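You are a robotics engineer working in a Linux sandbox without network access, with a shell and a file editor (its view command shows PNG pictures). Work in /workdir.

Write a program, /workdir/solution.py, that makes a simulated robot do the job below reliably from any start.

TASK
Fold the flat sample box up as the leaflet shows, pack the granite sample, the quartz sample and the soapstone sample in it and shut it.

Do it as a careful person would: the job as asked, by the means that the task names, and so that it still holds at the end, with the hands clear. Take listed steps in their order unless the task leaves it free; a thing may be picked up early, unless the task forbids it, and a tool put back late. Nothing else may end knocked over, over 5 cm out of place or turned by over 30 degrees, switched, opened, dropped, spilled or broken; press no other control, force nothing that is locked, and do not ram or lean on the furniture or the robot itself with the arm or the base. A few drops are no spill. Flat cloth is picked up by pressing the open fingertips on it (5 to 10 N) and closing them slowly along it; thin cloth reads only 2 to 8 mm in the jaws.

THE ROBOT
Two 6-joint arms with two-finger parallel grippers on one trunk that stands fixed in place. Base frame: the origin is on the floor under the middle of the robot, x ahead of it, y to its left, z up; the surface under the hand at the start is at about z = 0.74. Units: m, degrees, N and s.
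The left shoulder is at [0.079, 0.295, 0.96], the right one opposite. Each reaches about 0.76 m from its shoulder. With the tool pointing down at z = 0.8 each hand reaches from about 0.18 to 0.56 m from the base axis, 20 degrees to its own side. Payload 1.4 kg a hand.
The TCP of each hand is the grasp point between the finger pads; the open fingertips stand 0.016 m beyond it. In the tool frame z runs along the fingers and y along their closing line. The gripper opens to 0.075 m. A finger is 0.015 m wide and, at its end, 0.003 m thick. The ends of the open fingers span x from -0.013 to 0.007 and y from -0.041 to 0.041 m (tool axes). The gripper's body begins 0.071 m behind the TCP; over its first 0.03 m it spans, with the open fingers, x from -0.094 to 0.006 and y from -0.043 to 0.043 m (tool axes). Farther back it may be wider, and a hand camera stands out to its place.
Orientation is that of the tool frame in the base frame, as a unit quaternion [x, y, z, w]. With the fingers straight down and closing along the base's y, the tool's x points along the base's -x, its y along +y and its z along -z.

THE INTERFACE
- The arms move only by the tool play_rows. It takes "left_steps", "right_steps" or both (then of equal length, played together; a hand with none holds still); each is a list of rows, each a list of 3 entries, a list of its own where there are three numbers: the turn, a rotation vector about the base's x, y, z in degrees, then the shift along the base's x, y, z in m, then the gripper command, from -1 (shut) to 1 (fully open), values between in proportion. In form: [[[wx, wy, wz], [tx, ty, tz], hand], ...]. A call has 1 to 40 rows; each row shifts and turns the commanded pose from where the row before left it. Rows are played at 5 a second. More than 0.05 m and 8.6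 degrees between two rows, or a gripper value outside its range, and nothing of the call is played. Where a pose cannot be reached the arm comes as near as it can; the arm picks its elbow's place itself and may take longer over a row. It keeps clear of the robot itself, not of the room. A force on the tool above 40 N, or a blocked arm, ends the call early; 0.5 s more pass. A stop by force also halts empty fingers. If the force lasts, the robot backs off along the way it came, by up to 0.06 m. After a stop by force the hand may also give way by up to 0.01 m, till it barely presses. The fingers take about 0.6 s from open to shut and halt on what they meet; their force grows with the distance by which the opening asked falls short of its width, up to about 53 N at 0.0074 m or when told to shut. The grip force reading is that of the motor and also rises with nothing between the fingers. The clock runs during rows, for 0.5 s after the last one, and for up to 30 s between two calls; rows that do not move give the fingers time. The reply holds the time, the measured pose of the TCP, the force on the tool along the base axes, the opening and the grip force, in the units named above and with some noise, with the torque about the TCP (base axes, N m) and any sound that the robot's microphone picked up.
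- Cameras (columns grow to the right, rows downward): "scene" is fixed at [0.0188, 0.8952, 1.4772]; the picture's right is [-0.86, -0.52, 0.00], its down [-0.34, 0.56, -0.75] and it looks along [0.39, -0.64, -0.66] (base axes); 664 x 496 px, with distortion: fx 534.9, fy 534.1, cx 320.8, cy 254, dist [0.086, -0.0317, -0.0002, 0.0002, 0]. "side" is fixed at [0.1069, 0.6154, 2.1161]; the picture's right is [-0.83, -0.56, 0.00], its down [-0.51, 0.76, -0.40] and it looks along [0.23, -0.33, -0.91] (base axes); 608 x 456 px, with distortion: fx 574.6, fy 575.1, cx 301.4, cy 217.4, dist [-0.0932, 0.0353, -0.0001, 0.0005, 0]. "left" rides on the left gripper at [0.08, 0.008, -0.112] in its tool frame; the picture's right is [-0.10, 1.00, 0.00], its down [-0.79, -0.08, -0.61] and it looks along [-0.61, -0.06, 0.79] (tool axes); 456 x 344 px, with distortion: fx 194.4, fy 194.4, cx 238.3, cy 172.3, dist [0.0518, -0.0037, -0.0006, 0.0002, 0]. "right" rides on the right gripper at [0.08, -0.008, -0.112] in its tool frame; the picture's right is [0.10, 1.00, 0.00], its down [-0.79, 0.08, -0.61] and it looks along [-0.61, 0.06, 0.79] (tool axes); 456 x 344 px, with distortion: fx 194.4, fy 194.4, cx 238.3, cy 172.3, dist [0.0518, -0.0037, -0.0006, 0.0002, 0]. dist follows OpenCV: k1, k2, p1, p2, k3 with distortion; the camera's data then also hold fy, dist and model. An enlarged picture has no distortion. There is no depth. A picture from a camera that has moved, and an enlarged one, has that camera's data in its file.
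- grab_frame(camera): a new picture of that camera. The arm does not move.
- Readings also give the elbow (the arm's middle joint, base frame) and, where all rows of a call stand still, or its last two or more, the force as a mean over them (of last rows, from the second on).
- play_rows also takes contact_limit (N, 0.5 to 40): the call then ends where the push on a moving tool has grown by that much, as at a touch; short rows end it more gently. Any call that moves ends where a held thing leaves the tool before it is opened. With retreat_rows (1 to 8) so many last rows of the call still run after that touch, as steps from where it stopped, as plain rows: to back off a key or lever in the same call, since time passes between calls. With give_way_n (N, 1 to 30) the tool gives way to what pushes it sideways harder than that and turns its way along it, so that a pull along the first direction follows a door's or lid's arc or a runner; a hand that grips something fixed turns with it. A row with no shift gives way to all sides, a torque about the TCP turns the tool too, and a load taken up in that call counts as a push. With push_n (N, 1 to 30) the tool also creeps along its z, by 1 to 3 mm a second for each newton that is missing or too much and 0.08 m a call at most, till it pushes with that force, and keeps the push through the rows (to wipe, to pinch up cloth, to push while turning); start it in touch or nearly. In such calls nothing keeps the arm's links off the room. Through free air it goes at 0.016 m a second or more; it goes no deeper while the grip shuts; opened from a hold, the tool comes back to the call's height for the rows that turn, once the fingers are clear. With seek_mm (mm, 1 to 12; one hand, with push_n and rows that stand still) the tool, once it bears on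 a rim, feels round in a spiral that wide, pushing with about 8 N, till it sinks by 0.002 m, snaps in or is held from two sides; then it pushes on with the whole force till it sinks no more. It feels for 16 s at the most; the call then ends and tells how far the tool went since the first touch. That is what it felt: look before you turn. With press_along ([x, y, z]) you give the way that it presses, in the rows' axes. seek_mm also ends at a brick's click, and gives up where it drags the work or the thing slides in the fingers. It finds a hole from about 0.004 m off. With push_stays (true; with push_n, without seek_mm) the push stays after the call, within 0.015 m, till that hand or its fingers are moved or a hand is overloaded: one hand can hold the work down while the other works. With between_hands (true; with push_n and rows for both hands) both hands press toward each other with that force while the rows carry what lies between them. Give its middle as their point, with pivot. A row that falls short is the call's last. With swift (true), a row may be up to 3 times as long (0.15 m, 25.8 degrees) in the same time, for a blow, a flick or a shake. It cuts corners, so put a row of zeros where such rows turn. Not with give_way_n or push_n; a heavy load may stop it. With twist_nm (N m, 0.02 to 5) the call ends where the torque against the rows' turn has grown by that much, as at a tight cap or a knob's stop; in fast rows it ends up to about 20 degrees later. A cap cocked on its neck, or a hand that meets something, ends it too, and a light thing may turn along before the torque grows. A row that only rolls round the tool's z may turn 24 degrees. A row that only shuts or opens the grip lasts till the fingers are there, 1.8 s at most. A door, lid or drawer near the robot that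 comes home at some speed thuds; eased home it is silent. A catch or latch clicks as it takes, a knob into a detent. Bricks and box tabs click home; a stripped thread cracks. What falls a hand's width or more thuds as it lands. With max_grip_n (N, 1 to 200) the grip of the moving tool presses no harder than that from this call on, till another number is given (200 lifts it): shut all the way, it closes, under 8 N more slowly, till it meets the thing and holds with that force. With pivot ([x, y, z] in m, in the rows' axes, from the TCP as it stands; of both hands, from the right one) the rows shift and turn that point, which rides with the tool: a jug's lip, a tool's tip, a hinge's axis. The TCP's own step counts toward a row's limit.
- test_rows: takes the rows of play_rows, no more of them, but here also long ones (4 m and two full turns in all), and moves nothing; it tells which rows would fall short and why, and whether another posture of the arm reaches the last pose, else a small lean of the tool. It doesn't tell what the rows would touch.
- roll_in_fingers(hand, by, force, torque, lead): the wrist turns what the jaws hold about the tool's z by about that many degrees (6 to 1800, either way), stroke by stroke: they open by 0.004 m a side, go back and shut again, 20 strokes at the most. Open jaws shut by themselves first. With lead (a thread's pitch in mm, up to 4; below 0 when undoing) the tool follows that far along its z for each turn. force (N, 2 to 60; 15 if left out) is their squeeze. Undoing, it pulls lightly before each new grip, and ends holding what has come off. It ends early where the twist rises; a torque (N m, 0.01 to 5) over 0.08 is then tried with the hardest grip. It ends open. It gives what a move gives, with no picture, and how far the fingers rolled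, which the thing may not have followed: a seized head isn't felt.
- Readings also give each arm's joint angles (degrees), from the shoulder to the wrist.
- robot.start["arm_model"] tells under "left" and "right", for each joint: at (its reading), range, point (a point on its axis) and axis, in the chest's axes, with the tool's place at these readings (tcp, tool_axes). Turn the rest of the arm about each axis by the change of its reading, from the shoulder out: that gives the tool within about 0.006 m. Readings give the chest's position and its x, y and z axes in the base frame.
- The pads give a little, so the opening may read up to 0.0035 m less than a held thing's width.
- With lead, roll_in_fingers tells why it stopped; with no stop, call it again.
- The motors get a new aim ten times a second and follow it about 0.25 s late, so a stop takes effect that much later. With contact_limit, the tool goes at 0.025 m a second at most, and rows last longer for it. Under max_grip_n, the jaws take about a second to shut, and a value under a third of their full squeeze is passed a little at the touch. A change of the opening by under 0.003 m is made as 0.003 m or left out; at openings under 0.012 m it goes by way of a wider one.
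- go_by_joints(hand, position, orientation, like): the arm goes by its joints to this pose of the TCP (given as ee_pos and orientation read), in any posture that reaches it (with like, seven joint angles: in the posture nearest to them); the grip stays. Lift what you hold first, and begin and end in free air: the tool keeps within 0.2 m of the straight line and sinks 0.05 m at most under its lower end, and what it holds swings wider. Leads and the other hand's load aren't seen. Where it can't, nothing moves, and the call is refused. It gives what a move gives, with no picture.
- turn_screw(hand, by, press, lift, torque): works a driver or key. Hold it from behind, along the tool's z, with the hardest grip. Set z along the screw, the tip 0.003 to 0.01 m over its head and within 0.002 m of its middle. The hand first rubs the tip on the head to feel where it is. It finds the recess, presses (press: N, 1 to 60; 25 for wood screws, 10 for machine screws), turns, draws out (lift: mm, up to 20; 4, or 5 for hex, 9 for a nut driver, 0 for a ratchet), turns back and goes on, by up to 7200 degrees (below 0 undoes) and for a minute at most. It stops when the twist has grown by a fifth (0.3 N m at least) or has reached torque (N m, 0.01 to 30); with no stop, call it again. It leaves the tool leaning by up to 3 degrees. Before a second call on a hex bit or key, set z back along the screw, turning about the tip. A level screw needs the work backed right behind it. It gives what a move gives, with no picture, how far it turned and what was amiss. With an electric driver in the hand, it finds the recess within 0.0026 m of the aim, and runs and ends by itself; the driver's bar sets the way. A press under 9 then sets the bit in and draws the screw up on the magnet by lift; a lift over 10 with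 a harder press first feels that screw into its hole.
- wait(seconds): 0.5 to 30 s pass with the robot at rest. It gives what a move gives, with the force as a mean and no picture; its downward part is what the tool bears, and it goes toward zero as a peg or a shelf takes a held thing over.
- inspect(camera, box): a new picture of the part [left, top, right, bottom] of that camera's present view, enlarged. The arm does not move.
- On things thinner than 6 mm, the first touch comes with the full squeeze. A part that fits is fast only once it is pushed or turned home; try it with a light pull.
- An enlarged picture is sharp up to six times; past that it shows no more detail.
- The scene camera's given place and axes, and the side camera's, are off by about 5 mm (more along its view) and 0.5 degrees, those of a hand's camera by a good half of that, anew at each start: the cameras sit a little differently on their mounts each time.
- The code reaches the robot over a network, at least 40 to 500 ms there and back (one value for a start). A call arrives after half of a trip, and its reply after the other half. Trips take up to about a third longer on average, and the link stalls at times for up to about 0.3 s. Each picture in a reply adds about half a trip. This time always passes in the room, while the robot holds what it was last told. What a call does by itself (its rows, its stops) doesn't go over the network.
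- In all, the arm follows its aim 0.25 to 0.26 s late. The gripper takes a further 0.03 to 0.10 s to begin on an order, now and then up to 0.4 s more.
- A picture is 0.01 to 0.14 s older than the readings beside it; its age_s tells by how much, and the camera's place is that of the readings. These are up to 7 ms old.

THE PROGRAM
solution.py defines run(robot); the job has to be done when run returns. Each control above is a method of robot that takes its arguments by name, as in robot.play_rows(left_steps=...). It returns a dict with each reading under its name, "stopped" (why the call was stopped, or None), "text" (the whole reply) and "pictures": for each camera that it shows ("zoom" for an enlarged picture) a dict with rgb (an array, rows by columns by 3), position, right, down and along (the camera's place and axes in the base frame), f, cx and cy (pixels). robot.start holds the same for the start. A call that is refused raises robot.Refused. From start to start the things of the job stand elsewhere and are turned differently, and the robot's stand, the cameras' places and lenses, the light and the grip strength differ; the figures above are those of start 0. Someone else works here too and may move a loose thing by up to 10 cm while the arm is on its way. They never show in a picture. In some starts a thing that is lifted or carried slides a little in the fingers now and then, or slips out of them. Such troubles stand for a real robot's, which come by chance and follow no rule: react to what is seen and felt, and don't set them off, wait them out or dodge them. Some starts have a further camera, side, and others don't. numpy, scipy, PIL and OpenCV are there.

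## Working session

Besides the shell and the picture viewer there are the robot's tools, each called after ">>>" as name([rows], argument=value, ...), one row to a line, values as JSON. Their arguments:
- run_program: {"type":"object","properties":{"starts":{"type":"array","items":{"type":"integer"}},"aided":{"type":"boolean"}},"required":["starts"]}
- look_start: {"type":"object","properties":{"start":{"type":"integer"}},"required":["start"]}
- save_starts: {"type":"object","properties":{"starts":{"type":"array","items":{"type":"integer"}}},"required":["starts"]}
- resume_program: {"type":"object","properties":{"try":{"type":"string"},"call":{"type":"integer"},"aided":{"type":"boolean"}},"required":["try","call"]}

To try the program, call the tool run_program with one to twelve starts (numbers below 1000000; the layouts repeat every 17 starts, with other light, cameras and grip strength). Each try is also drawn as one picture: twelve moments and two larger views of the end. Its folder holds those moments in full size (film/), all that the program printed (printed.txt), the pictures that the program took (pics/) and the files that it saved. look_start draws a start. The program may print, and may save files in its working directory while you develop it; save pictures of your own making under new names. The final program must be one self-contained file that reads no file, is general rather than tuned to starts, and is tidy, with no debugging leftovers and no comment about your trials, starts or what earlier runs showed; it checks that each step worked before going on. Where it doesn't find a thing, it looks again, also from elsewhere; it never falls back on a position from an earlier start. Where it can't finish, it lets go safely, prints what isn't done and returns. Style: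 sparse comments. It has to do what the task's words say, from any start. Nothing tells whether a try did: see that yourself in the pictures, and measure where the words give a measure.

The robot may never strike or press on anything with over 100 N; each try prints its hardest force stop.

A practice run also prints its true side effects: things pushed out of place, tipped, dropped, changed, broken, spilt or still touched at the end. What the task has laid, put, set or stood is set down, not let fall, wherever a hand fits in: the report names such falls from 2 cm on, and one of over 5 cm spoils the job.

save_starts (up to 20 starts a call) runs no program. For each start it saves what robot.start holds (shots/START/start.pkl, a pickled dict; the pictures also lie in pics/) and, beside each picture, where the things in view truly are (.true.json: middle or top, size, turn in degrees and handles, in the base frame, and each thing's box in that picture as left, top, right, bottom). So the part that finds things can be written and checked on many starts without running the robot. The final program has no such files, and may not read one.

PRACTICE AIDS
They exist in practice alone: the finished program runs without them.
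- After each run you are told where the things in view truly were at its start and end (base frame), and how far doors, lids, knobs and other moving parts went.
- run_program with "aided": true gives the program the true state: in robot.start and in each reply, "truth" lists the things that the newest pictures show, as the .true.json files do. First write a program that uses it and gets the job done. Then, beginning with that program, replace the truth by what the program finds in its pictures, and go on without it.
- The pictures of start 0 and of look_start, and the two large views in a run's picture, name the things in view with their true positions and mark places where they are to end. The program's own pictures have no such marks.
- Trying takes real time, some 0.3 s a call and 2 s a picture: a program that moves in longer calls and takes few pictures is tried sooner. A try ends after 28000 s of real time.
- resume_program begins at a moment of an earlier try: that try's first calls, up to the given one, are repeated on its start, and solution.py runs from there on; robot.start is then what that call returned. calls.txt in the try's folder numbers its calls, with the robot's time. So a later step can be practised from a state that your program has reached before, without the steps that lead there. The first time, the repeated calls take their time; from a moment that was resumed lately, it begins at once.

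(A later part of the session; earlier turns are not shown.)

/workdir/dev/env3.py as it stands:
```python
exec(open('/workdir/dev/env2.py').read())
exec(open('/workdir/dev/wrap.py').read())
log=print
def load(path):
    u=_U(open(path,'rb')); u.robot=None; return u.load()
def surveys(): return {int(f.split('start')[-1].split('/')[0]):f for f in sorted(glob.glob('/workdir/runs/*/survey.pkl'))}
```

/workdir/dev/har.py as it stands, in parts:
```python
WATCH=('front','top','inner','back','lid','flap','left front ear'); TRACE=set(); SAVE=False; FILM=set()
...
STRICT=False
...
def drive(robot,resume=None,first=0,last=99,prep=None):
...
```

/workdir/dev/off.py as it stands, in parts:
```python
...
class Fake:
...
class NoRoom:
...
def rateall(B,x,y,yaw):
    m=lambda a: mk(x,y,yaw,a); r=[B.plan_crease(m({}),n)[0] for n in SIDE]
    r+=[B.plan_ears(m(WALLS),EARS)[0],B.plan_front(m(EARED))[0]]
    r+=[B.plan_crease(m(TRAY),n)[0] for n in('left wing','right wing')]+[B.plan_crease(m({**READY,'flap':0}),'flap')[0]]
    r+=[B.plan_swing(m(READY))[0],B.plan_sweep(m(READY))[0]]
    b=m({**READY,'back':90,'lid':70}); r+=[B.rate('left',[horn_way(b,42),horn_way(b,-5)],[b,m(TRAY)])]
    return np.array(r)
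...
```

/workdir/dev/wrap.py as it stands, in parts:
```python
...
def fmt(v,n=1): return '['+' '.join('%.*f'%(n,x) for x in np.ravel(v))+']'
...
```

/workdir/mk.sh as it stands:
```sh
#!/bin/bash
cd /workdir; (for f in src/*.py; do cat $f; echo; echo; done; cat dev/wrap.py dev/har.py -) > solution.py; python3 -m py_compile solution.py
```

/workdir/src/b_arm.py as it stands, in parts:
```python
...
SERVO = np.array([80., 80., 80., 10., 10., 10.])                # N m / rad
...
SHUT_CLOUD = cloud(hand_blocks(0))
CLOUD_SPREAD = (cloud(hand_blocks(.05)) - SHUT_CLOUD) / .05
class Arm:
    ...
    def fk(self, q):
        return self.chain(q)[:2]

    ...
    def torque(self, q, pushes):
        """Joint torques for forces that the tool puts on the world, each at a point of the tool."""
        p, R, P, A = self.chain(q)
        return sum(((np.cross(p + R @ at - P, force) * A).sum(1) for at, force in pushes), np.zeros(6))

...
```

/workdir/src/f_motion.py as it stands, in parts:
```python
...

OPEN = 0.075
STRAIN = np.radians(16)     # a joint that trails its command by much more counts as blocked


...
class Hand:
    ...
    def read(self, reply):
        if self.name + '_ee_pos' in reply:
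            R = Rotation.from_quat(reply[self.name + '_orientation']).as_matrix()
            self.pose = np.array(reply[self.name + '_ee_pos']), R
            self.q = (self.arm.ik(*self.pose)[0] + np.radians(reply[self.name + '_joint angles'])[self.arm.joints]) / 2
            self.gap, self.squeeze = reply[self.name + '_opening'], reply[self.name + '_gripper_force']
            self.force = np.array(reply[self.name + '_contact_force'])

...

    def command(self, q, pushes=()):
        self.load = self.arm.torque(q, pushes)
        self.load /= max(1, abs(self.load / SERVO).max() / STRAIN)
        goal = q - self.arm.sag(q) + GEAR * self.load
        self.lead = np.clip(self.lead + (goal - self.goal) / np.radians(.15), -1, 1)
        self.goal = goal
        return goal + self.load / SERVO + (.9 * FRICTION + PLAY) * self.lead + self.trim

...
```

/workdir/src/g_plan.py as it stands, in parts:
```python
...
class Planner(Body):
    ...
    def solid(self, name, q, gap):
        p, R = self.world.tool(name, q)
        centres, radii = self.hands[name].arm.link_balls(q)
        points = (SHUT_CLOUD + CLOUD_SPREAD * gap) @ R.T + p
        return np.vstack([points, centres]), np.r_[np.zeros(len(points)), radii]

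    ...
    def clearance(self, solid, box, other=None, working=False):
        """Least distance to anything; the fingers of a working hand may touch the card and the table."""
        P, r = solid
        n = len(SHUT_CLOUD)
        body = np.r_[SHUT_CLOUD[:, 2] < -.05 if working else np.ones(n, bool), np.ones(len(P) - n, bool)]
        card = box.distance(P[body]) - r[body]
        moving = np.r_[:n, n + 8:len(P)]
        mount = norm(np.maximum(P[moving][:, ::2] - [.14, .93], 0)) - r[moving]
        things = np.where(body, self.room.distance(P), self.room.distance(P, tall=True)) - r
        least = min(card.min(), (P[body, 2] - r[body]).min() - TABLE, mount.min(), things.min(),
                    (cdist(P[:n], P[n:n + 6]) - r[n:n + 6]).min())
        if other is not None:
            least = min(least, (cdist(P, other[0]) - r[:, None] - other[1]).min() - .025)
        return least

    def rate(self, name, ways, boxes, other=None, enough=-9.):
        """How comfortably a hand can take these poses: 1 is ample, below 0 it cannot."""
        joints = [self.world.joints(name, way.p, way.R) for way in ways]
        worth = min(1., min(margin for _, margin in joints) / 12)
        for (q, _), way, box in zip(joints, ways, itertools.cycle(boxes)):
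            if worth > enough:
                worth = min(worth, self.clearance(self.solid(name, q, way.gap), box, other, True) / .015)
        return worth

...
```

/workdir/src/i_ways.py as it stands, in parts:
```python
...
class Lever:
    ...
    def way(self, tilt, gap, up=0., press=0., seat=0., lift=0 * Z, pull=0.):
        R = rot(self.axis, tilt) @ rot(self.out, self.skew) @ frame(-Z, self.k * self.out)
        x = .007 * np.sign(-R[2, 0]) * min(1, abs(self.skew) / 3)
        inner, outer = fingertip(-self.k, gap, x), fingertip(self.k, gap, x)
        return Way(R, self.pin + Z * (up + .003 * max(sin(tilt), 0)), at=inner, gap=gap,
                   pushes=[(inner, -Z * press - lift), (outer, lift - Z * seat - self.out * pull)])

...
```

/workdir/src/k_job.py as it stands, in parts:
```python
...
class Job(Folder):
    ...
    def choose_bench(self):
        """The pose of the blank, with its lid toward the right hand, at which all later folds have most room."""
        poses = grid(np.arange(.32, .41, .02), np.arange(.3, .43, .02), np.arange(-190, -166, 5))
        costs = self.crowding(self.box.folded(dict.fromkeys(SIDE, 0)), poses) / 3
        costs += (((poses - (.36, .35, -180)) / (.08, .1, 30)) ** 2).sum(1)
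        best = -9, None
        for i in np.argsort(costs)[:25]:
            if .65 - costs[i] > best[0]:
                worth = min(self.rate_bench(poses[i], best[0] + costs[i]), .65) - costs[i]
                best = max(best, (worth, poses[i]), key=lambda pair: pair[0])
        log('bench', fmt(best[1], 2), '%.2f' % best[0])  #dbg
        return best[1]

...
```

```bash
cd /workdir; python3 - <<'E'
s=open('src/f_motion.py').read()
s=s.replace('''    def command(self, q, pushes=()):
        self.load = self.arm.torque(q, pushes)
        self.load /= max(1, abs(self.load / SERVO).max() / STRAIN)
''','''    def strain(self, q, pushes):
        """Joint torques for the pushes, and the share of them that can be asked for."""
        if not pushes:
            return np.zeros(6), 1
        load = self.arm.torque(q, pushes)
        share = 1 / max(1, abs(load / SERVO).max() / STRAIN)
        while share > .3:
            p, R = self.arm.fk(q + share * load / SERVO)
            if ((SHUT_CLOUD + CLOUD_SPREAD * OPEN) @ R[0]).min() + p[0] > STAND + .018:
                break
            share -= .04
        return load, share

    def command(self, q, pushes=()):
        self.load = np.multiply(*self.strain(q, pushes))
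''')
s=s.replace("OPEN = 0.075\n","OPEN = 0.075\nSTAND = 0.14                # front of the robot's stand, which even a command must keep off\n")
open('src/f_motion.py','w').write(s)
s=open('src/g_plan.py').read()
s=s.replace("[.14, .93]","[STAND, .93]")
s=s.replace('''                worth = min(worth, self.clearance(self.solid(name, q, way.gap), box, other, True) / .015)
''','''                worth = min(worth, self.clearance(self.solid(name, q, way.gap), box, other, True) / .015,
                            self.hands[name].strain(q, way.pushes)[1] * 2.5 - 1)
''')
open('src/g_plan.py','w').write(s)
E
cat > /tmp/t.py <<'E'
exec(open('/workdir/dev/off.py').read())
import time
B=Job(Fake(0)); B.room=NoRoom()
print('sides ears front lw rw flap swing sweep horn')
for x in (.34,.36,.38,.40):
  for y in (.31,.34,.37):
    for yaw in (-185,-180,-172):
      t=time.time(); r=rateall(B,x,y,yaw); print(x,y,yaw,fmt(r,1),'%.1f'%r[2:].min(),'%.0fs'%(time.time()-t))
E
OMP_NUM_THREADS=1 timeout 550 python3 /tmp/t.py
```

```text
sides ears front lw rw flap swing sweep horn
0.34 0.31 -185 [1.0 0.4 -0.3 1.0 1.0 -0.3 0.9 0.8 1.0 1.0] -0.3 3s
0.34 0.31 -180 [1.0 0.3 0.9 1.0 1.0 0.9 0.9 0.8 1.0 1.0] 0.8 4s
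0.34 0.31 -172 [1.0 0.5 -0.3 1.0 1.0 1.0 0.9 0.8 0.9 1.0] -0.3 2s
0.34 0.34 -185 [1.0 0.5 -0.3 0.9 1.0 -0.3 0.9 0.8 1.0 1.0] -0.3 3s
0.34 0.34 -180 [1.0 0.4 0.9 0.9 1.0 0.9 0.9 0.8 0.9 1.0] 0.8 3s
0.34 0.34 -172 [1.0 0.5 -0.3 0.9 1.0 0.9 0.9 0.8 0.8 1.0] -0.3 2s
0.34 0.37 -185 [1.0 0.5 -0.3 0.6 1.0 -0.3 0.9 0.7 1.0 0.7] -0.3 2s
0.34 0.37 -180 [1.0 0.4 0.9 0.6 1.0 0.8 0.9 0.8 0.9 1.0] 0.6 3s
0.34 0.37 -172 [1.0 0.4 -0.3 0.4 1.0 0.9 0.9 0.8 0.6 1.0] -0.3 2s
0.36 0.31 -185 [1.0 0.8 0.9 0.9 1.0 0.8 0.9 0.8 1.0 1.0] 0.8 3s
0.36 0.31 -180 [1.0 0.8 0.9 1.0 1.0 0.9 0.9 0.8 1.0 1.0] 0.8 4s
0.36 0.31 -172 [1.0 0.8 0.8 1.0 1.0 0.9 0.9 0.8 0.9 1.0] 0.8 3s
0.36 0.34 -185 [1.0 0.8 0.9 0.9 1.0 0.7 0.9 0.8 1.0 1.0] 0.7 3s
0.36 0.34 -180 [1.0 0.8 0.9 0.9 1.0 0.9 0.9 0.8 0.8 1.0] 0.8 3s
0.36 0.34 -172 [1.0 0.8 0.8 0.9 1.0 0.9 0.9 0.8 0.8 1.0] 0.8 3s
0.36 0.37 -185 [1.0 0.8 0.9 0.3 1.0 0.6 0.9 0.7 0.9 0.5] 0.3 3s
0.36 0.37 -180 [1.0 0.8 0.9 0.2 1.0 0.8 0.9 0.8 0.7 0.9] 0.2 2s
0.36 0.37 -172 [1.0 0.8 0.8 -0.1 1.0 0.9 0.9 0.8 0.4 1.0] -0.1 2s
0.38 0.31 -185 [1.0 0.9 0.9 0.9 1.0 0.8 0.9 0.8 1.0 1.0] 0.8 3s
0.38 0.31 -180 [1.0 0.8 0.9 0.9 1.0 0.9 0.9 0.8 0.9 1.0] 0.8 3s
0.38 0.31 -172 [1.0 0.9 0.9 0.9 1.0 0.8 0.9 0.7 0.8 1.0] 0.7 3s
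0.38 0.34 -185 [1.0 0.9 0.9 0.9 1.0 0.8 0.9 0.8 0.9 0.8] 0.8 3s
0.38 0.34 -180 [1.0 0.9 0.9 0.9 1.0 0.8 0.9 0.8 0.8 1.0] 0.8 3s
0.38 0.34 -172 [1.0 0.8 0.9 0.6 1.0 0.8 0.9 0.8 0.7 1.0] 0.6 3s
0.38 0.37 -185 [1.0 1.0 0.9 -0.3 1.0 1.0 0.9 0.7 0.8 0.2] -0.3 3s
0.38 0.37 -180 [1.0 0.9 0.9 -0.8 1.0 0.9 0.9 0.8 0.6 0.7] -0.8 2s
0.38 0.37 -172 [1.0 0.8 0.9 -1.2 1.0 0.9 0.9 0.8 0.4 1.0] -1.2 2s
0.4 0.31 -185 [1.0 0.9 0.9 0.9 1.0 0.8 0.9 0.8 0.9 1.0] 0.8 3s
0.4 0.31 -180 [1.0 0.8 0.9 0.9 1.0 0.8 0.9 0.8 0.8 1.0] 0.8 3s
0.4 0.31 -172 [1.0 0.9 0.9 0.9 0.8 0.7 0.9 0.7 0.8 1.0] 0.7 3s
0.4 0.34 -185 [1.0 0.9 0.9 0.6 1.0 0.9 0.9 0.8 0.8 0.5] 0.5 3s
0.4 0.34 -180 [1.0 0.9 0.9 0.5 1.0 0.8 0.9 0.8 0.7 1.0] 0.5 2s
0.4 0.34 -172 [1.0 0.8 0.9 0.2 0.9 0.7 0.9 0.8 0.4 1.0] 0.2 2s
0.4 0.37 -185 [1.0 1.0 0.9 -1.2 1.0 1.0 0.9 0.7 0.5 -0.1] -1.2 2s
0.4 0.37 -180 [1.0 0.9 0.9 -1.4 1.0 0.9 0.9 0.8 0.5 0.5] -1.4 2s
0.4 0.37 -172 [1.0 0.8 0.9 -1.9 1.0 0.7 0.9 0.8 0.3 1.0] -1.9 2s
```

```bash
cd /workdir; sed -i "s/poses = grid(np.arange(.32, .41, .02), np.arange(.3, .43, .02), np.arange(-190, -166, 5))/poses = grid(np.arange(.34, .41, .015), np.arange(.27, .39, .015), np.arange(-188, -166, 4))/; s/(poses - (.36, .35, -180))/(poses - (.372, .325, -179))/" src/k_job.py
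./mk.sh <<'E'
SAVE=True; STRICT=True; TRACE={'shut_lid'}; WATCH=('back','lid','flap','left wing','right wing')
def run(robot): drive(robot,('074',395),5,7)
E
```

```text
(no output)
```

>>> resume_program(try="074_start0", call=395, aided=true)

```text
start 0: the program ran to its end; ended at 1123 s after 244 calls; force stops 0; side effects: none; picture: runs/075_start0/film.png
truly, at the start (base frame, m): flat sample box middle [0.327, 0.181, 0.741], turned -100.0 degrees; granite sample middle [0.325, -0.084, 0.764], turned -21.0 degrees; flat sample box inside top [0.329, 0.181, 0.743], turned -100.0 degrees; quartz sample middle [0.396, -0.114, 0.764], turned -26.0 degrees; soapstone sample middle [0.468, -0.145, 0.764], turned -22.0 degrees; stone sample board middle [0.396, -0.114, 0.747], turned -23.0 degrees; flat sample box left side middle [0.348, 0.298, 0.741], turned to 0.0 degrees (shut 90.0, open 0.0); flat sample box back wall middle [0.429, 0.163, 0.741], turned to -0.0 degrees (shut 90.0, open 0.0); flat sample box front wall middle [0.225, 0.2, 0.741], turned to -0.0 degrees (shut 90.0, open 0.0); flat sample box left back ear middle [0.449, 0.28, 0.741], turned to 0.0 degrees (shut 90.0, open 0.0); flat sample box left front ear middle [0.244, 0.316, 0.741], turned to -0.0 degrees (shut 90.0, open 0.0); flat sample box wall top middle [0.201, 0.204, 0.741], turned to -0.0 degrees (shut 90.0, open 0.0); flat sample box right side middle [0.306, 0.065, 0.741], turned to 0.0 degrees (shut 90.0, open 0.0); flat sample box inner wall middle [0.177, 0.208, 0.741], turned to -0.0 degrees (shut 90.0, open 0.0); flat sample box right back ear middle [0.407, 0.047, 0.741], turned to 0.0 degrees (shut 90.0, open 0.0); flat sample box right front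 ear middle [0.203, 0.084, 0.741], turned to -0.0 degrees (shut 90.0, open 0.0)
truly, at the end (base frame, m): flat sample box middle [0.361, 0.34, 0.741], turned 179.0 degrees; granite sample middle [0.303, 0.339, 0.753], turned -2.0 degrees; flat sample box inside top [0.361, 0.338, 0.743], turned 179.0 degrees; quartz sample middle [0.411, 0.33, 0.753], turned -2.0 degrees; soapstone sample middle [0.357, 0.334, 0.753], turned -2.0 degrees; flat sample box right front ear middle [0.293, 0.42, 0.763], turned to 89.5 degrees (shut 90.0, open 0.0); flat sample box lid flap middle [0.359, 0.287, 0.936], turned to 13.5 degrees (shut 90.0, open 0.0); flat sample box wall top middle [0.363, 0.418, 0.784], turned to 94.1 degrees (shut 90.0, open 0.0); flat sample box right lid wing middle [0.268, 0.274, 0.846], turned to 94.8 degrees (shut 90.0, open 0.0); flat sample box right side middle [0.264, 0.342, 0.763], turned to 89.7 degrees (shut 90.0, open 0.0); flat sample box front wall middle [0.363, 0.421, 0.763], turned to 89.4 degrees (shut 90.0, open 0.0); flat sample box inner wall middle [0.363, 0.414, 0.763], turned to 85.0 degrees (shut 90.0, open 0.0); flat sample box lid middle [0.358, 0.255, 0.849], turned to 55.0 degrees (shut 90.0, open 0.0); scrap tray middle [0.55, -0.295, 0.753], turned -90.0 degrees; stone sample board middle [0.396, -0.114, 0.747], turned -23.0 degrees; flat sample box right back ear middle [0.286, 0.262, 0.763], turned to 88.1 degrees (shut 90.0, open 0.0)
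truly, parts that move: flat sample box left side turns from 90 (shut) to 0 (open) degrees: 0 at the start, 0 to 89.7 on the way, 89.7 at the end; flat sample box back wall turns from 90 (shut) to 0 (open) degrees: -0 at the start, -0 to 90.7 on the way, 52.7 at the end; flat sample box front wall turns from 90 (shut) to 0 (open) degrees: -0 at the start, -0 to 90.6 on the way, 89.4 at the end; flat sample box left back ear turns from 90 (shut) to 0 (open) degrees: 0 at the start, 0 to 91.5 on the way, 86.7 at the end; flat sample box left front ear turns from 90 (shut) to 0 (open) degrees: -0 at the start, -0 to -0 on the way, -0 at the end; flat sample box wall top turns from 90 (shut) to 0 (open) degrees: -0 at the start, -0 to 94.2 on the way, 94.1 at the end; flat sample box right side turns from 90 (shut) to 0 (open) degrees: 0 at the start, 0 to 90.4 on the way, 89.7 at the end; flat sample box inner wall turns from 90 (shut) to 0 (open) degrees: -0 at the start, -0 to 85.3 on the way, 85 at the end
DONE
```

```bash
cd /workdir; ./lg "" 170 | sed 's/OFF top=-*[0-9]* inner=[0-9]*//'
```

```text
#### 075_start0
crease left wing left (0, 0, 1) 1.00
   relax #396 left [0.2 1.2 -1.5 1.1 0.4 0.4]
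  look #397 le 0.93 [-2 -2 1]    rbe=6
  look #399 le 0.88 [-2 -2 0]    rbe=6
  slack 1.1 sq 9
  bend left wing 0->36 #407 tip [-92 211 15] gap 65.5 sq 9 F [-10 2 19] 36
  look #410 lesc 0.58 [-3 -2 -1] 14/14 sc 40 40 [8]  rbe=6
  look #412 le 0.85 [-2 -2 -1]    rbe=6
    91 91 inset 35.4 true 84
  bend left wing 14->91 #417 tip [-84 214 21] gap 46.5 sq 0 F [-11 1 16] 84
  look #420 lesc 0.57 [-4 -2 -1] 42/42 sc 48 48 [32]  rbe=6
  look #422 le 0.62 [-3 -1 -1]    rbe=6
    146 144 inset 34.5 true 145
    167 167 inset 33.6 true 166
    167 167 inset 33.9 true 166
  bend left wing 42->167 #429 tip [-63 214 9] gap 10.1 sq 0 F [-6 0 22] 166
  look #432 lesc 0.54 [-4 -2 -1] 92/94 sc 34 35 [84]  rbe=5
crease right wing left (0, 0, -1) 0.91
  look #435 le 0.71 [-4 -2 -1]    rbe=5
  look #437 le 0.61 [-3 -3 -1]    rbe=5
   #440 play_rows   {'left hand out of reach, approached as far as the arm can': "row 6 (row 6: the arm would meet the robot's body; short by 0.006 m and 1.0 degrees)"}
  slack -3.3 sq 11
  bend right wing 0->36 #445 tip [93 206 14] gap 61.4 sq 11 F [7 -0 20] 35
  look #448 lesc 0.53 [-4 -2 -0] 9/13 sc 44 44 [4]  rbe=5
  look #450 le 0.61 [-4 -3 -0]    rbe=5
   #453 play_rows   {'left hand out of reach, approached as far as the arm can': "row 5 (row 5: the arm would meet the robot's body; short by 0.006 m and 1.0 degrees)"}
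   #454 play_rows   {'left hand out of reach, approached as far as the arm can': "row 1 (row 1: the arm would meet the robot's body; short by 0.005 m and 1.0 degrees)"}
  bend right wing 9->9 #454 tip [94 211 4] gap 69.9 sq 3 F [2 0 14] 13
  look #457 lesc 0.55 [-4 -2 -0] 7/13 sc 39 38 [8]  rbe=5 rw=-6
  look #459 le 0.50 [-5 -3 -0]    rbe=5 rw=-6
   #462 play_rows   {'left hand out of reach, approached as far as the arm can': "row 5 (row 5: the arm would meet the robot's body; short by 0.005 m and 1.0 degrees)"}
  slack -3.8 sq 10
  bend right wing 7->34 #466 tip [93 204 11] gap 61.1 sq 12 F [9 -1 20] 40
  look #469 lesc 0.54 [-3 -2 0] 12/16 sc 43 44 [8]  rbe=5 rw=-5
  look #471 le 0.53 [-3 -2 0]    rbe=5
   #476 play_rows   {'left hand out of reach, approached as far as the arm can': "row 3 (row 3: the arm would meet the robot's body; short by 0.006 m and 1.0 degrees)"}
    88 88 inset 35.2 true 73
  bend right wing 12->88 #477 tip [85 202 21] gap 45.8 sq 0 F [9 -2 14] 73
  look #480 lesc 0.48 [-4 -2 -0] 33/37 sc 37 41 [28]  rbe=5
  look #482 le 0.38 [-3 -2 -0]    rbe=5
   #487 play_rows   {'left hand out of reach, approached as far as the arm can': "row 4 (row 4: the arm would meet the robot's body; short by 0.004 m and 1.0 degrees)"}
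   #488 play_rows   {'left hand out of reach, approached as far as the arm can': "row 1 (row 1: the arm would meet the robot's body; short by 0.004 m and 2.0 degrees)"}
  bend right wing 33->33 #488 tip [94 208 4] gap 66.3 sq 0 F [-1 -1 9] 37
  look #491 lesc 0.48 [-4 -2 -1] 31/37 sc 28 33 [28]  rbe=5 rw=-6
  look #493 le 0.38 [-2 -3 -1]    rbe=5 rw=-6
   #498 play_rows   {'left hand out of reach, approached as far as the arm can': "row 4 (row 4: the arm would meet the robot's body; short by 0.004 m and 1.0 degrees)"}
   #499 play_rows   {'left hand out of reach, approached as far as the arm can': "row 2 (row 2: the arm would meet the robot's body; short by 0.005 m and 2.0 degrees)"}
  bend right wing 31->31 #499 tip [92 210 5] gap 61.6 sq 2 F [1 -1 11] 37
  look #502 lesc 0.49 [-3 -2 0] 31/37 sc 27 30 [28]  rbe=5 rw=-6
  look #504 le 0.32 [-2 -3 0]    rbe=5 rw=-5
   #509 play_rows   {'left hand out of reach, approached as far as the arm can': "row 4 (row 4: the arm would meet the robot's body; short by 0.007 m and 1.0 degrees)"}
    146 137 inset 29.7 true 119
    167 163 inset 28.3 true 147
   #513 play_rows STOP stopped in row 1 (left hand): the held thing left the tool {}
  bend right wing 31->163 #513 tip [79 205 17] gap 8.1 sq 2 F [-2 3 2] 113
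  look #516 lesc 0.52 [-3 -2 -0] 67/76 sc 19 47 [68]  rbe=5 rw=-9
  look #518 le 0.71 [-2 -4 0]    rbe=5 rw=-9
    146 151 inset 40.1 true 151
    167 165 inset 39.7 true 166
    167 163 inset 39.3 true 165
  bend right wing 67->163 #526 tip [60 210 10] gap 14.8 sq 0 F [7 -2 21] 165
  look #529 lesc 0.54 [-3 -2 -0] 100/95 sc 33 42 [96]  rbe=5 rw=5
crease flap left (0.025, 0, -1) 0.93
   relax #531 left [-0.4 -4.9 5.5 -3.5 -2.7 1.3]
  look #532 le 0.66 [-1 -3 -0]    rbe=5 rw=5
  look #534 le 0.79 [-2 -4 -0]    rbe=5 rw=5
  slack 1.1 sq 9
  bend flap 0->36 #544 tip [29 277 15] gap 65.5 sq 9 F [-1 7 20] 36
  look #547 lesc 0.55 [-4 -3 -0] 14/13 sc 40 40 [12]  rbe=5 rw=5
  look #549 le 0.72 [-3 -3 0]    rbe=5 rw=5
    91 91 inset 35.3 true 84
  bend flap 14->91 #555 tip [22 270 20] gap 44.7 sq 2 F [-1 8 20] 84
  look #558 lesc 0.53 [-4 -2 -0] 45/42 sc 45 45 [44]  rbe=5 rw=5
  look #560 le 0.58 [-4 -3 0]    rbe=5 rw=5
    102 102 inset 37.0 true 95
  bend flap 45->102 #566 tip [22 265 15] gap 40.8 sq 0 F [-1 8 19] 95
  look #569 lesc 0.53 [-4 -2 -0] 50/50 sc 44 46 [60]  rbe=5 rw=5
== checkpoint 5 fold the lid's wings and flap (358s) call 570 t 1000.1 | front=89 top=94 inner=85 flap=50 left=90 lfe=90 lbe=86 lw=94 right=90 rfe=90 rbe=86 rw=95
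swing (0, -15, 1) 0.85
   relax #571 left [0.1 -2.0 2.9 -1.6 -0.2 0.3]
  look #572 le 0.57 [-4 -6 0]    rbe=5 rw=5
  swung #582 tip [-3 43 202] gap 2.3 sq 33 F [-1 4 -0] 89 11 35
   relax #587 left [-0.5 -1.6 2.8 -0.6 -1.8 1.4]
  look #590 lescsi 0.56 [-4 -1 -0] 42/40 sc 165 162 [40]  flap=-6 rw=5
== checkpoint 6 raise the lid (408s) call 590 t 1037.5 | front=89 top=94 inner=85 back=40 flap=50 left=90 lfe=90 lbe=86 lw=94 right=90 rfe=90 rbe=90 rw=95
sweep (0.04, 0, 1) 0.94
   relax #591 left [-0.7 -1.8 1.1 -1.4 -0.4 0.3]
  look #592 le 0.45 [-6 -1 -0]    flap=-5 rw=5
   relax #598 right [0.1 0.7 0.7 -0.8 -0.8 0.6]
  look #601 rile 0.53 [-2 1 -1]    flap=-6 rw=5
    ~ 0 miss [-0.7 0.9 -1.9] gap 0.0 sq 28 x [0.0 0.0 0.0] back=47 flap=50 lw=94 rw=95 box [-2 0]
    ~ 2 miss [-0.3 0.3 -0.1] gap 0.0 sq 28 x [-0.1 0.0 -0.1] back=55 lid=1 flap=50 lw=94 rw=95 box [-2 0]
    ~ 4 miss [-0.9 0.9 -0.1] gap 0.0 sq 27 x [-0.1 0.1 -0.1] back=67 lid=2 flap=50 lw=94 rw=95 box [-2 0]
    ~ 6 miss [0.1 2.2 -2.6] gap 0.0 sq 28 x [-0.1 0.4 0.0] back=81 lid=3 flap=50 lw=94 rw=95 box [-2 0]
    ~ 8 miss [0.4 0.1 -1.2] gap 0.0 sq 28 x [-0.1 0.8 0.1] back=91 lid=10 flap=50 lw=94 rw=95 box [-2 0]
    ~ 10 miss [1.9 -5.3 5.5] gap 0.0 sq 28 x [-0.1 0.6 -0.0] back=91 lid=36 flap=50 lw=94 rw=95 box [-2 0]
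    ~ 12 miss [-0.1 -2.4 6.1] gap 0.0 sq 28 x [-0.0 -0.4 -0.2] back=91 lid=58 flap=50 lw=94 rw=95 box [-2 0]
    ~ 14 miss [-1.5 -0.7 3.8] gap 0.0 sq 28 x [-0.0 -0.4 0.0] back=91 lid=65 flap=50 lw=94 rw=95 box [-2 0]
    ~ 16 miss [-1.0 0.8 1.2] gap 0.0 sq 28 x [-0.0 -0.2 0.2] back=91 lid=68 flap=50 lw=94 rw=95 box [-2 0]
  over #610 tip [41 -12 80] gap 0.0 sq 28 F [5 10 2] 91 68 50 94 95
  leant #614 tip [41 -14 87] gap 0.0 sq 28 F [1 7 9] 91 68 83 94 95
  in 19 #623 tip [41 -17 81] gap 0.0 sq 28 F [2 9 21] 91 76 90 94 95
   relax #633 right [-0.8 -0.2 0.2 0.4 0.0 -1.0]
   relax #635 left [-0.8 -0.8 -1.4 0.3 -1.2 -1.7]
  look #638 lescsi 0.49 [-4 -2 -1] 93/53 87/55 sc 155 137 [48 63]  back=40 lid=32 flap=71
   relax #639 left [-0.9 -0.7 -2.1 1.0 -1.7 -0.3]
== checkpoint 7 shut the lid (521s) call 639 t 1123.0 | front=89 top=94 inner=85 back=53 lid=55 flap=14 left=90 lfe=90 lbe=87 lw=94 right=90 rfe=90 rbe=88 rw=95
end front=89 top=94 inner=85 back=53 lid=55 flap=14 left=90 lfe=90 lbe=87 lw=94 right=90 rfe=90 rbe=88 rw=95
```

```bash
cd /workdir; ls runs/075_start0/ runs/075_start0/film | head -60; ls runs/075_start0/pics | tail -12; cat dev/shut.py | tail -45
```

```text
runs/075_start0/:
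calls.txt
ck_570.pkl
ck_590.pkl
ck_639.pkl
film
film.png
log.txt
look_410.pkl
look_420.pkl
look_432.pkl
look_448.pkl
look_457.pkl
look_469.pkl
look_480.pkl
look_491.pkl
look_502.pkl
look_516.pkl
look_529.pkl
look_547.pkl
look_558.pkl
look_569.pkl
look_590.pkl
look_638.pkl
pics
printed.txt
solution.py

runs/075_start0/film:
00_530s.png
01_559s.png
02_628s.png
03_661s.png
04_698s.png
05_775s.png
06_817s.png
07_907s.png
08_956s.png
09_1007s.png
10_1118s.png
11_1123s.png
653_left.json
653_left.png
661_right.json
661_right.png
662_left.json
662_left.png
699_left.json
699_left.png
700_zoom.json
700_zoom.png
701_zoom.json
701_zoom.png
    B.travel('right',sweep_ways(box,s,SWEEP[:1])[0].moved(Z*.05+box.v*.02)); B.travel('left',horn_way(box,42,0,up=.04)); W.disturb(.003,1); look0(B,['left','right']); box=W.box
    B.settle('left',horn_way(box,42,0,up=.005)); B.follow({'left':[horn_way(box,42,n) for n in(3,8,15)]},pace=.01); state(B,'left','horn')
    B.settle('right',sweep_ways(box,s,SWEEP[:1])[0].moved(Z*.003),.002)
    e=track(B,'right',sweep_ways(box,s,keyed(SWEEP[:5],(1,1,1,3))),6,'lift',gain=0,pace=.01); state(B,'right','lifted')
    e=track(B,'right',sweep_ways(box,s,keyed(SWEEP[4:10],(3,3,4,4,4))),3,'up',most=2,gain=.4,pace=.012); state(B,'right','up'); checkpoint(B,'up %s %s'%(s,e))
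    e=track(B,'right',sweep_ways(box,s,keyed(SWEEP[9:],(3,3,3))),1,'over',extra=e,most=3,gain=.4,pace=.012); B.picture('scene',W.box.folded({'back':90,'lid':70}).rim()); checkpoint(B,'over %s %s'%(s,e))
def swing_ways(box,s,angles,gap,pull=1.):
    u,sk,k=s; out=[]
    for a in angles:
        b=box.folded({'back':a*.93,'lid':a*.07,'flap':np.interp(a,(0,40,100),(64,60,42))}); w=pinch_way(b,'flap',(u,.306),(sin(sk),-cos(sk)),k,gap)
        r=unit(w.p-box.at(u,.0815)); w.pushes=[(0*Z,(np.cross(box.u,r)*1.3*min(1,a/12)+r*min(1,a/12))*pull)]; out.append(w)
    return out
def raise_lid(B):
    global WATCH; WATCH=('back','lid','flap','left wing','right wing'); W=B.world; box=W.box; A=(0,50,98); h='left'
    O=[(abs(s[1])/100+abs(s[0])*3,h,swing_ways(box,s,A,.003),s) for s in itertools.product((0,.03,-.03),(0,15,-15,30,-30),(1,-1))]
    _,_,s=best(B,O,[box.folded({'back':a}) for a in A])
    w=swing_ways(box,s,[0],.035)[0]; B.travel(h,w.moved(-w.R[:,2]*.04)); W.disturb(.003,1); look0(B,[h]); box=W.box
    B.settle(h,swing_ways(box,s,[0],.035)[0],.002); B.jaws(h,0,max_grip_n=30); state(B,h,'pinched',pic=False)
    track(B,h,swing_ways(box,s,np.linspace(4,100,25),0),5,'swing',most=1.5,gain=.3,pace=.015); state(B,h,'up'); B.call('wait',seconds=2)
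    B.follow({h:swing_ways(box,s,np.linspace(95,52,10),0,.3)}); B.jaws(h,.04,max_grip_n=200); w=B.here(h); B.glide(h,w.moved(-w.R[:,2]*.045)); state(B,h,'let go')
    W.disturb(.004,1); W.expect('back',48,6); W.expect('lid',3,3); B.travel('left',horn_way(box,42,0,up=.04)); look0(B,['scene','side','left']); checkpoint(B,'raised')
SWEEP2=[(185,85,60,0,0),(150,85,60,-.3,.2),(115,84,60,-1.6,0),(84,82,60,-3,0),(53,80,60,-4,-1.5),(20,79,60,-3,-2),(-10,79,60,-2,-1.5)]
def shut2(B):
    global WATCH; WATCH=('back','lid','flap','left wing','right wing'); W=B.world; box=W.box
    O=[(abs(s[1])/100+abs(s[0]-.02)*3,'right',sweep_ways(box,s,[SWEEP2[0],SWEEP2[3],SWEEP2[-1]]),s) for s in itertools.product((0,.02,.04),(0,-15,-25),(1,-1))]
    _,_,s=best(B,O,[box,box.folded({'back':90,'lid':0}),box.folded({'back':90,'lid':70})])
    B.settle('left',horn_way(box,42,0,up=.005)); B.follow({'left':[horn_way(box,42,n) for n in(3,8,18)]},pace=.01)
    w=sweep_ways(box,s,SWEEP2[:1])[0]; B.travel('right',w.moved(box.v*.07)); B.glide('right',w); look0(B,['right','left']); box=W.box
    e=track(B,'right',sweep_ways(box,s,keyed(SWEEP2,(3,3,3,3,3,3))),2,'over',most=3,gain=.4,pace=.012); B.picture('scene',W.box.folded({'back':90,'lid':70}).rim()); state(B,'left','horn',pic=False); checkpoint(B,'over %s %s'%(s,e))
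def tuck(B,s,e):
    W=B.world; box=W.box; R=lambda z,fz,t=60: sweep_ways(box,s,[(-15,z,t,-2,fz)])[0]
    for l,f,z,fz in((32,2,78,-3),(22,3.5,76,-4),(12,5,74,-5),(5,5,72,-6)):
        B.follow({'left':[horn_way(box,l+5,18,f),horn_way(box,l,18,f)],'right':[R(z,fz)]*2}); state(B,'right','lean %d'%l,pic=l==5)
    for fz in np.arange(-7,-20,-1.5):
        B.follow({'right':[R(60,fz)]},pace=.01); state(B,'right','down %d'%fz,pic=False)
        w=B.here('right')
        if (w.p+w.R@Z*TIP)[2]<TABLE+.066: break
    B.picture('scene',box.folded({'back':90,'lid':80}).rim()); checkpoint(B,'in')
    B.follow({'right':[R(56,-5)]},pace=.01); state(B,'right','eased',pic=False)
    B.follow({'left':[horn_way(box,l,n,f) for l,n,f in((12,14,2),(22,10,0),(30,5,0),(35,0,0))]}); state(B,'left','leant',pic=False); w=B.here('left'); B.glide('left',w.moved(Z*.02-box.v*.04)); state(B,'left','horn off')
    for z,fz in((50,-6),(46.5,-10),(46.5,-15)):
        B.follow({'right':[R(z,fz,58)]},pace=.01); state(B,'right','down %d'%z,pic=False)
    B.call('wait',seconds=3); B.hands['right'].trim*=0; B.follow({'right':[R(46.5,0,58)]}); rise(B,'right',.06); 
    for i in range(2): B.picture('scene',box.folded({'back':90,'lid':80}).rim()); state(B,'right','free',pic=False); B.call('wait',seconds=20)
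    checkpoint(B,'shut')
```

```bash
cd /workdir; cat src/e_world.py
```

```text
# ---------------------------------------------------------------- estimation

class World:
    """Kalman estimate of the arms' and cameras' errors together with the state of the box."""
    SLOT = {'left': 0, 'right': 15, 'scene': 30, 'side': 36}
    BOX = 42
    JITTER = np.r_[[.0008] * 3, np.radians([.2] * 3)]

    def __init__(self, arms, postures):
        self.arms = arms
        self.x = np.zeros(self.BOX + 5 + len(NAMES))
        arm = np.r_[np.radians([.7, 1, 1.3, 3, 1.8, 1.8]), [.006] * 3, [.0035] * 3, np.radians([.3] * 3)]
        fixed = np.r_[[.007] * 3, np.radians([.5] * 3)]
        root = np.diag(np.r_[arm, arm, fixed, fixed, np.full(5 + len(NAMES), 1e-4)])
        for hand, q in postures.items():
            k = self.SLOT[hand]
            p, _, P, A = arms[hand].chain(q)
            root[k + 6:k + 9, k:k + 6] = -np.cross(A, p - P).T * arm[:6]
        self.cov = root @ root.T
        self.x[self.BOX + 2] = TABLE

    @property
    def box(self):
        return Box(self.x[self.BOX:])

    def loosen(self, index, sigma, value=None):
        i = self.BOX + index
        if value is not None:
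            self.x[i] = value
            self.cov[i, :] = self.cov[:, i] = 0
        self.cov[i, i] += sigma ** 2

    def disturb(self, shift=.006, yaw=3.):
        for i, sigma in ((0, shift), (1, shift), (5, np.radians(yaw))):
            self.loosen(i, sigma)

    def expect(self, name, deg, sigma):
        self.loosen(5 + PANEL[name], np.radians(sigma), np.radians(deg))

    def put(self, p, yaw, shift=.01, turn=3.):
        for i, (value, sigma) in enumerate(zip([p[0], p[1], TABLE, 0, 0, np.radians(yaw)],
                                               [shift, shift, 1e-4, 1e-4, 1e-4, np.radians(turn)])):
            self.loosen(i, sigma, value)

    def tool(self, hand, q, x=None):
        """True pose of the tool, from joint angles that already allow for sag and play."""
        e = (self.x if x is None else x)[self.SLOT[hand]:]
        p, R = self.arms[hand].fk(q + e[:6])
        return p + e[6:9], R

    def joints(self, hand, p, R):
        e = self.x[self.SLOT[hand]:]
        q, margin = self.arms[hand].ik(p - e[6:9], R)
        return q - e[:6], min(margin, self.arms[hand].margin(q - e[:6]))

    def camera(self, view, x):
        e = x[self.SLOT[view.name]:]
        p, R = view.mount
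        if view.name not in SIDE:
            return p + e[:3], rexp(e[3:6]) @ R
        tp, tR = self.tool(view.name, view.postures[view.name][0], x)
        return tp + tR @ (p + e[9:12]), tR @ rexp(e[12:15]) @ R

    def aim(self, view):
        """Give the view its estimated camera pose and mask the arms out."""
        view.p, view.R = self.camera(view, self.x)
        for hand, (q, opening) in view.postures.items():
            p, R = self.tool(hand, q)
            own = hand == view.name
            view.cover([b @ R.T + p for b in hand_blocks(opening)[:7 if own else 9]], .003 if own else .008)
            if not own:
                view.cover(self.arms[hand].link_blocks(q), .012)
        return view

    def sensitivity(self, view):
        G = np.zeros((6, len(self.x)))
        p, R = self.camera(view, self.x)
        k = self.SLOT[view.name]
        for i in range(k, k + (15 if view.name in SIDE else 6)):
            x = self.x.copy()
            x[i] += 1e-5
            p1, R1 = self.camera(view, x)
            G[:, i] = np.r_[p1 - p, rlog(R1 @ R.T)] / 1e-5
        return G

    def fit_mount(self, view, opening):
        """Find the hand camera on its mount from the outline of the fingers in a mean picture."""
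        P, along, out = finger_outline(view.name, opening)
        k = slice(self.SLOT[view.name] + 9, self.SLOT[view.name] + 15)
        prior, e = np.linalg.inv(self.cov[k, k]), self.x[k].copy()
        for reach in (14, 10, 6, 3, 2):
            view.p, view.R = view.mount[0] + e[:3], rexp(e[3:]) @ view.mount[1]
            uv, n, gain = view.across(P, along, out)
            s = np.arange(-reach - 1, reach + 1.1, .5)
            f = np.exp(view.sample(view.light, uv[:, None] + s[:, None] * n[:, None]))
            off, strength = peaks(f[:, 4:] - f[:, :-4], s[2:-2], np.full(len(P), 2. * reach))
            J, d = -np.c_[gain, np.cross(P - view.p, gain)], np.zeros(6)
            for scale in (reach, reach / 2, reach / 3, reach / 3):
                w = (strength > 12) / (1 + ((off - J @ d) / scale) ** 2) ** 2 / 4
                info = J.T @ (J * w[:, None])
                d = np.linalg.solve(info + prior, J.T @ (w * off) - prior @ (e - self.x[k]))
            e += d
        if w.mean() > .1:
            self.x[k], self.cov[k, k] = e, np.linalg.inv(info + prior)

    def fit(self, views, stages=(2.5, 1.6, .9, .45, .2, .05)):
        """Pull the estimate onto the card's edges in the views; tells the share of edges found."""
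        n = len(self.x)
        cov = np.zeros((n + 6 * len(views),) * 2)
        cov[:n, :n] = self.cov
        cov[n:, n:] = np.diag(np.concatenate([self.JITTER ** 2 * (1 if v.name in SIDE else .01) for v in views]))
        start = np.r_[self.x, np.zeros(6 * len(views))]
        prior, y = np.linalg.inv(cov), start.copy()
        gains = [self.sensitivity(v) for v in views]
        for stage in stages:
            box, rows = Box(y[self.BOX:n]), []
            for k, (view, G) in enumerate(zip(views, gains)):
                jitter = slice(n + 6 * k, n + 6 * k + 6)
                p, R = self.camera(view, y)
                view.p, view.R = p + y[jitter][:3], rexp(y[jitter][3:]) @ R
                edges = Edges(view, box)
                J = np.zeros((len(edges.P), len(y)))
                J[:, :n], J[:, jitter] = edges.by_camera @ G, edges.by_camera
                J[:, self.BOX:n] = edges.by_box
                reach = stage * np.sqrt(((J @ cov) * J).sum(1)) + 2.5 * edges.sigma
                rows.append((J, reach, edges.sigma, *edges.search(reach)))
            J, reach, sigma, off, found = (np.concatenate(c) for c in zip(*rows))
            d = np.zeros(len(y))
            for share in (.8, .5, .3, .2, .2):
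                w = found / (1 + ((off - J @ d) / np.maximum(share * reach, 1.5 * sigma)) ** 2) ** 2
                info = J.T @ (J * (w / (4 * sigma ** 2))[:, None])
                d = np.linalg.solve(info + prior, J.T @ (w * off / (4 * sigma ** 2)) - prior @ (y - start))
            y += d
        self.x, self.cov = y[:n], np.linalg.inv(info + prior)[:n, :n]
        self.cov = (self.cov + self.cov.T) / 2
        return (w > .4).sum() / max(len(w), 1)

    def trial(self, views, shapes, pose=None):
        """What a fit would give, begun from a pose and from the best of the shapes: share, state and covariance."""
        trials, shape = [], {}
        for _ in range(2):
            other = copy.copy(self)
            other.x, other.cov = self.x.copy(), self.cov.copy()
            if pose:
                other.put(*pose)
            for name, deg in shape.items():
                other.expect(name, deg, 5)
            trials.append((other.fit(views), other.x, other.cov))
            if shape or not shapes:
                break
            scores = rate_shapes(views, other.box, [{name: other.box.angle[name] for name in shapes[0]}] + shapes)
            self.scores = scores[0], scores[1:].max(), shapes[scores[1:].argmax()]  #dbg
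            if scores.max() < scores[0] + 7:
                break
            shape = shapes[scores.argmax() - 1]
        for view in views:
            view.p, view.R = self.camera(view, self.x)
        return trials[-1]

    def near(self, views, p, yaw):
        steps = np.arange(-.03, .031, .005)
        return find_card(views, self.box, p + grid(steps, steps, [0]), yaw + np.arange(-9, 10, 3))

    def accept(self, views, trial):
        """Take a fit over if the views bear it out."""
        self.share = trial[0]  #dbg
        if trial[0] > .3:
            self.x, self.cov = trial[1:]
            for view in views:
                view.p, view.R = self.camera(view, self.x)
        return trial[0] > .3

    def update(self, views, shapes=()):
        best = self.trial(views, shapes)
        if best[0] < .47:
            other = self.trial(views, shapes, self.near(views, self.box.p, self.box.yaw))
            best = other if other[0] > best[0] + .07 else best
        return self.accept(views, best)


class Edges:
    """The pieces of the card's rim that a view should show."""

    def __init__(self, view, box):
        R = box.Rs[RIM_PANEL]
        P, out = box.rim(), np.einsum('nij,nj->ni', R, RIM_NORMAL)
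        ray = unit(P - view.p)
        face = R[:, :, 2] * -np.sign((R[:, :, 2] * ray).sum(1))[:, None]
        P = P + face * THICK / 2
        along = np.cross(out, face)
        ok = view.sees(P) & ((RIM_HINGE == 0) | (abs(box.state[5 + RIM_HINGE]) > .5)) & (abs((along * ray).sum(1)) < .95)
        ok[ok] = box.depth(view.p, unit(P[ok] - view.p)) > norm(P[ok] - view.p) - .004
        self.view, self.index = view, np.flatnonzero(ok)
        self.P, out, face, along = P[ok], out[ok], face[ok], along[ok]
        self.uv, self.n, gain = view.across(self.P, along, out)
        self.half = view.project(self.P + along * RIM_HALF[ok, None]) - self.uv
        self.cut = np.maximum(-(gain * face).sum(1) * THICK, 0) * (RIM_HINGE[ok] == 0)
        scale = norm(gain)
        self.free = np.isinf(box.depth(view.p, view.rays(self.uv + self.n * (self.cut + .0035 * scale)[:, None])))
        self.sigma = np.hypot(.35, scale * np.where(RIM_HINGE[ok] == 0, .0005, .001))
        self.by_camera = -np.c_[gain, np.cross(self.P - view.p, gain)]
        turns = (np.cross(self.P[:, None] - box.pivots, gain[:, None]) * box.axes).sum(2) * CARRIED_BY[RIM_PANEL[ok]]
        self.by_box = np.c_[gain, np.cross(self.P - box.p, gain), turns[:, 1:]]

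    def response(self, span):
        s = np.arange(-span - 1.5, span + 1.6, .5)
        uv = (self.uv[:, None, None] + s[:, None, None] * self.n[:, None, None]
              + np.linspace(-1, 1, 4)[:, None] * self.half[:, None, None])
        warmth, light = (self.view.sample(image, uv).mean(2) for image in (self.view.warmth, self.view.light))
        clear = self.view.sample(self.view.blind, uv[:, 3:-3, 0]) == 0
        dw, dl = warmth[:, :-6] - warmth[:, 6:], light[:, :-6] - light[:, 6:]
        inner = np.where(self.cut[:, None] > 1, dl, abs(dl)) / .12
        step = np.interp(light[:, :-6] + light[:, 6:], 2 * np.log([245, 268]), (.04, .016))     # glare flattens colours
        return s[3:-3], np.where(self.free[:, None], dw / step, inner) * clear

    def search(self, reach):
        if not len(reach):
            return reach, reach
        offsets, response = self.response(np.ceil(min(reach.max(), 80)))
        off, strength = peaks(response * (abs(offsets) < reach[:, None] + 1), offsets, reach)
        return off, (strength > 1) * 1.


def rate_shapes(views, box, shapes):
    """How well each set of fold angles explains the edges and the card's colour in the views."""
    moving = CARRIED_BY[:, [PANEL[name] for name in shapes[0]]].any(1)
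    boxes, scores = [box.folded(shape) for shape in shapes], np.zeros(len(shapes))
    P = np.vstack([b.faces()[moving[FACE_PANEL]] for b in boxes])
    P = P[np.unique(np.round(P / .008), axis=0, return_index=True)[1]]
    for view in views:
        card, rays = view.read(view.cardness(), P), unit(P - view.p)
        for i, b in enumerate(boxes):
            edges = Edges(view, b)
            found = edges.search(2.5 * edges.sigma)[1][moving[RIM_PANEL[edges.index]]]
            scores[i] += (found - .4).sum() + .5 * (card * np.isfinite(b.depth(view.p, rays))).sum() * moving[RIM_PANEL].sum() / len(P)
    return scores
```

```bash
cd /workdir; python3 - <<'E'
import cv2,numpy as np
d='runs/075_start0/'
ims=[cv2.resize(cv2.imread(d+f),(520,390)) for f in('pics/661_right.png','pics/662_left.png','pics/699_left.png','pics/700_zoom.png','pics/701_zoom.png','film/10_1118s.png')]
cv2.imwrite('/tmp/a.png',np.vstack([np.hstack(ims[:3]),np.hstack(ims[3:])]))
E
ls runs/*/ck_* | grep -E "0(4[5-9]|5[0-6])" | tr '\n' ' '; grep -l "horn off" runs/*/log.txt
```

```text
runs/046_start5/ck_262.pkl runs/049_start5/ck_382.pkl runs/049_start5/ck_402.pkl runs/049_start5/ck_425.pkl runs/050_start5/ck_476.pkl runs/051_start5/ck_503.pkl runs/051_start5/ck_515.pkl runs/051_start5/ck_533.pkl runs/051_start5/ck_545.pkl runs/052_start5/ck_622.pkl runs/052_start5/ck_702.pkl runs/052_start5/ck_705.pkl runs/053_start5/ck_726.pkl runs/053_start5/ck_736.pkl runs/054_start5/ck_727.pkl runs/054_start5/ck_745.pkl runs/055_start5/ck_768.pkl runs/056_start5/ck_752.pkl runs/056_start5/ck_766.pkl runs/055_start5/log.txt
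runs/056_start5/log.txt
```

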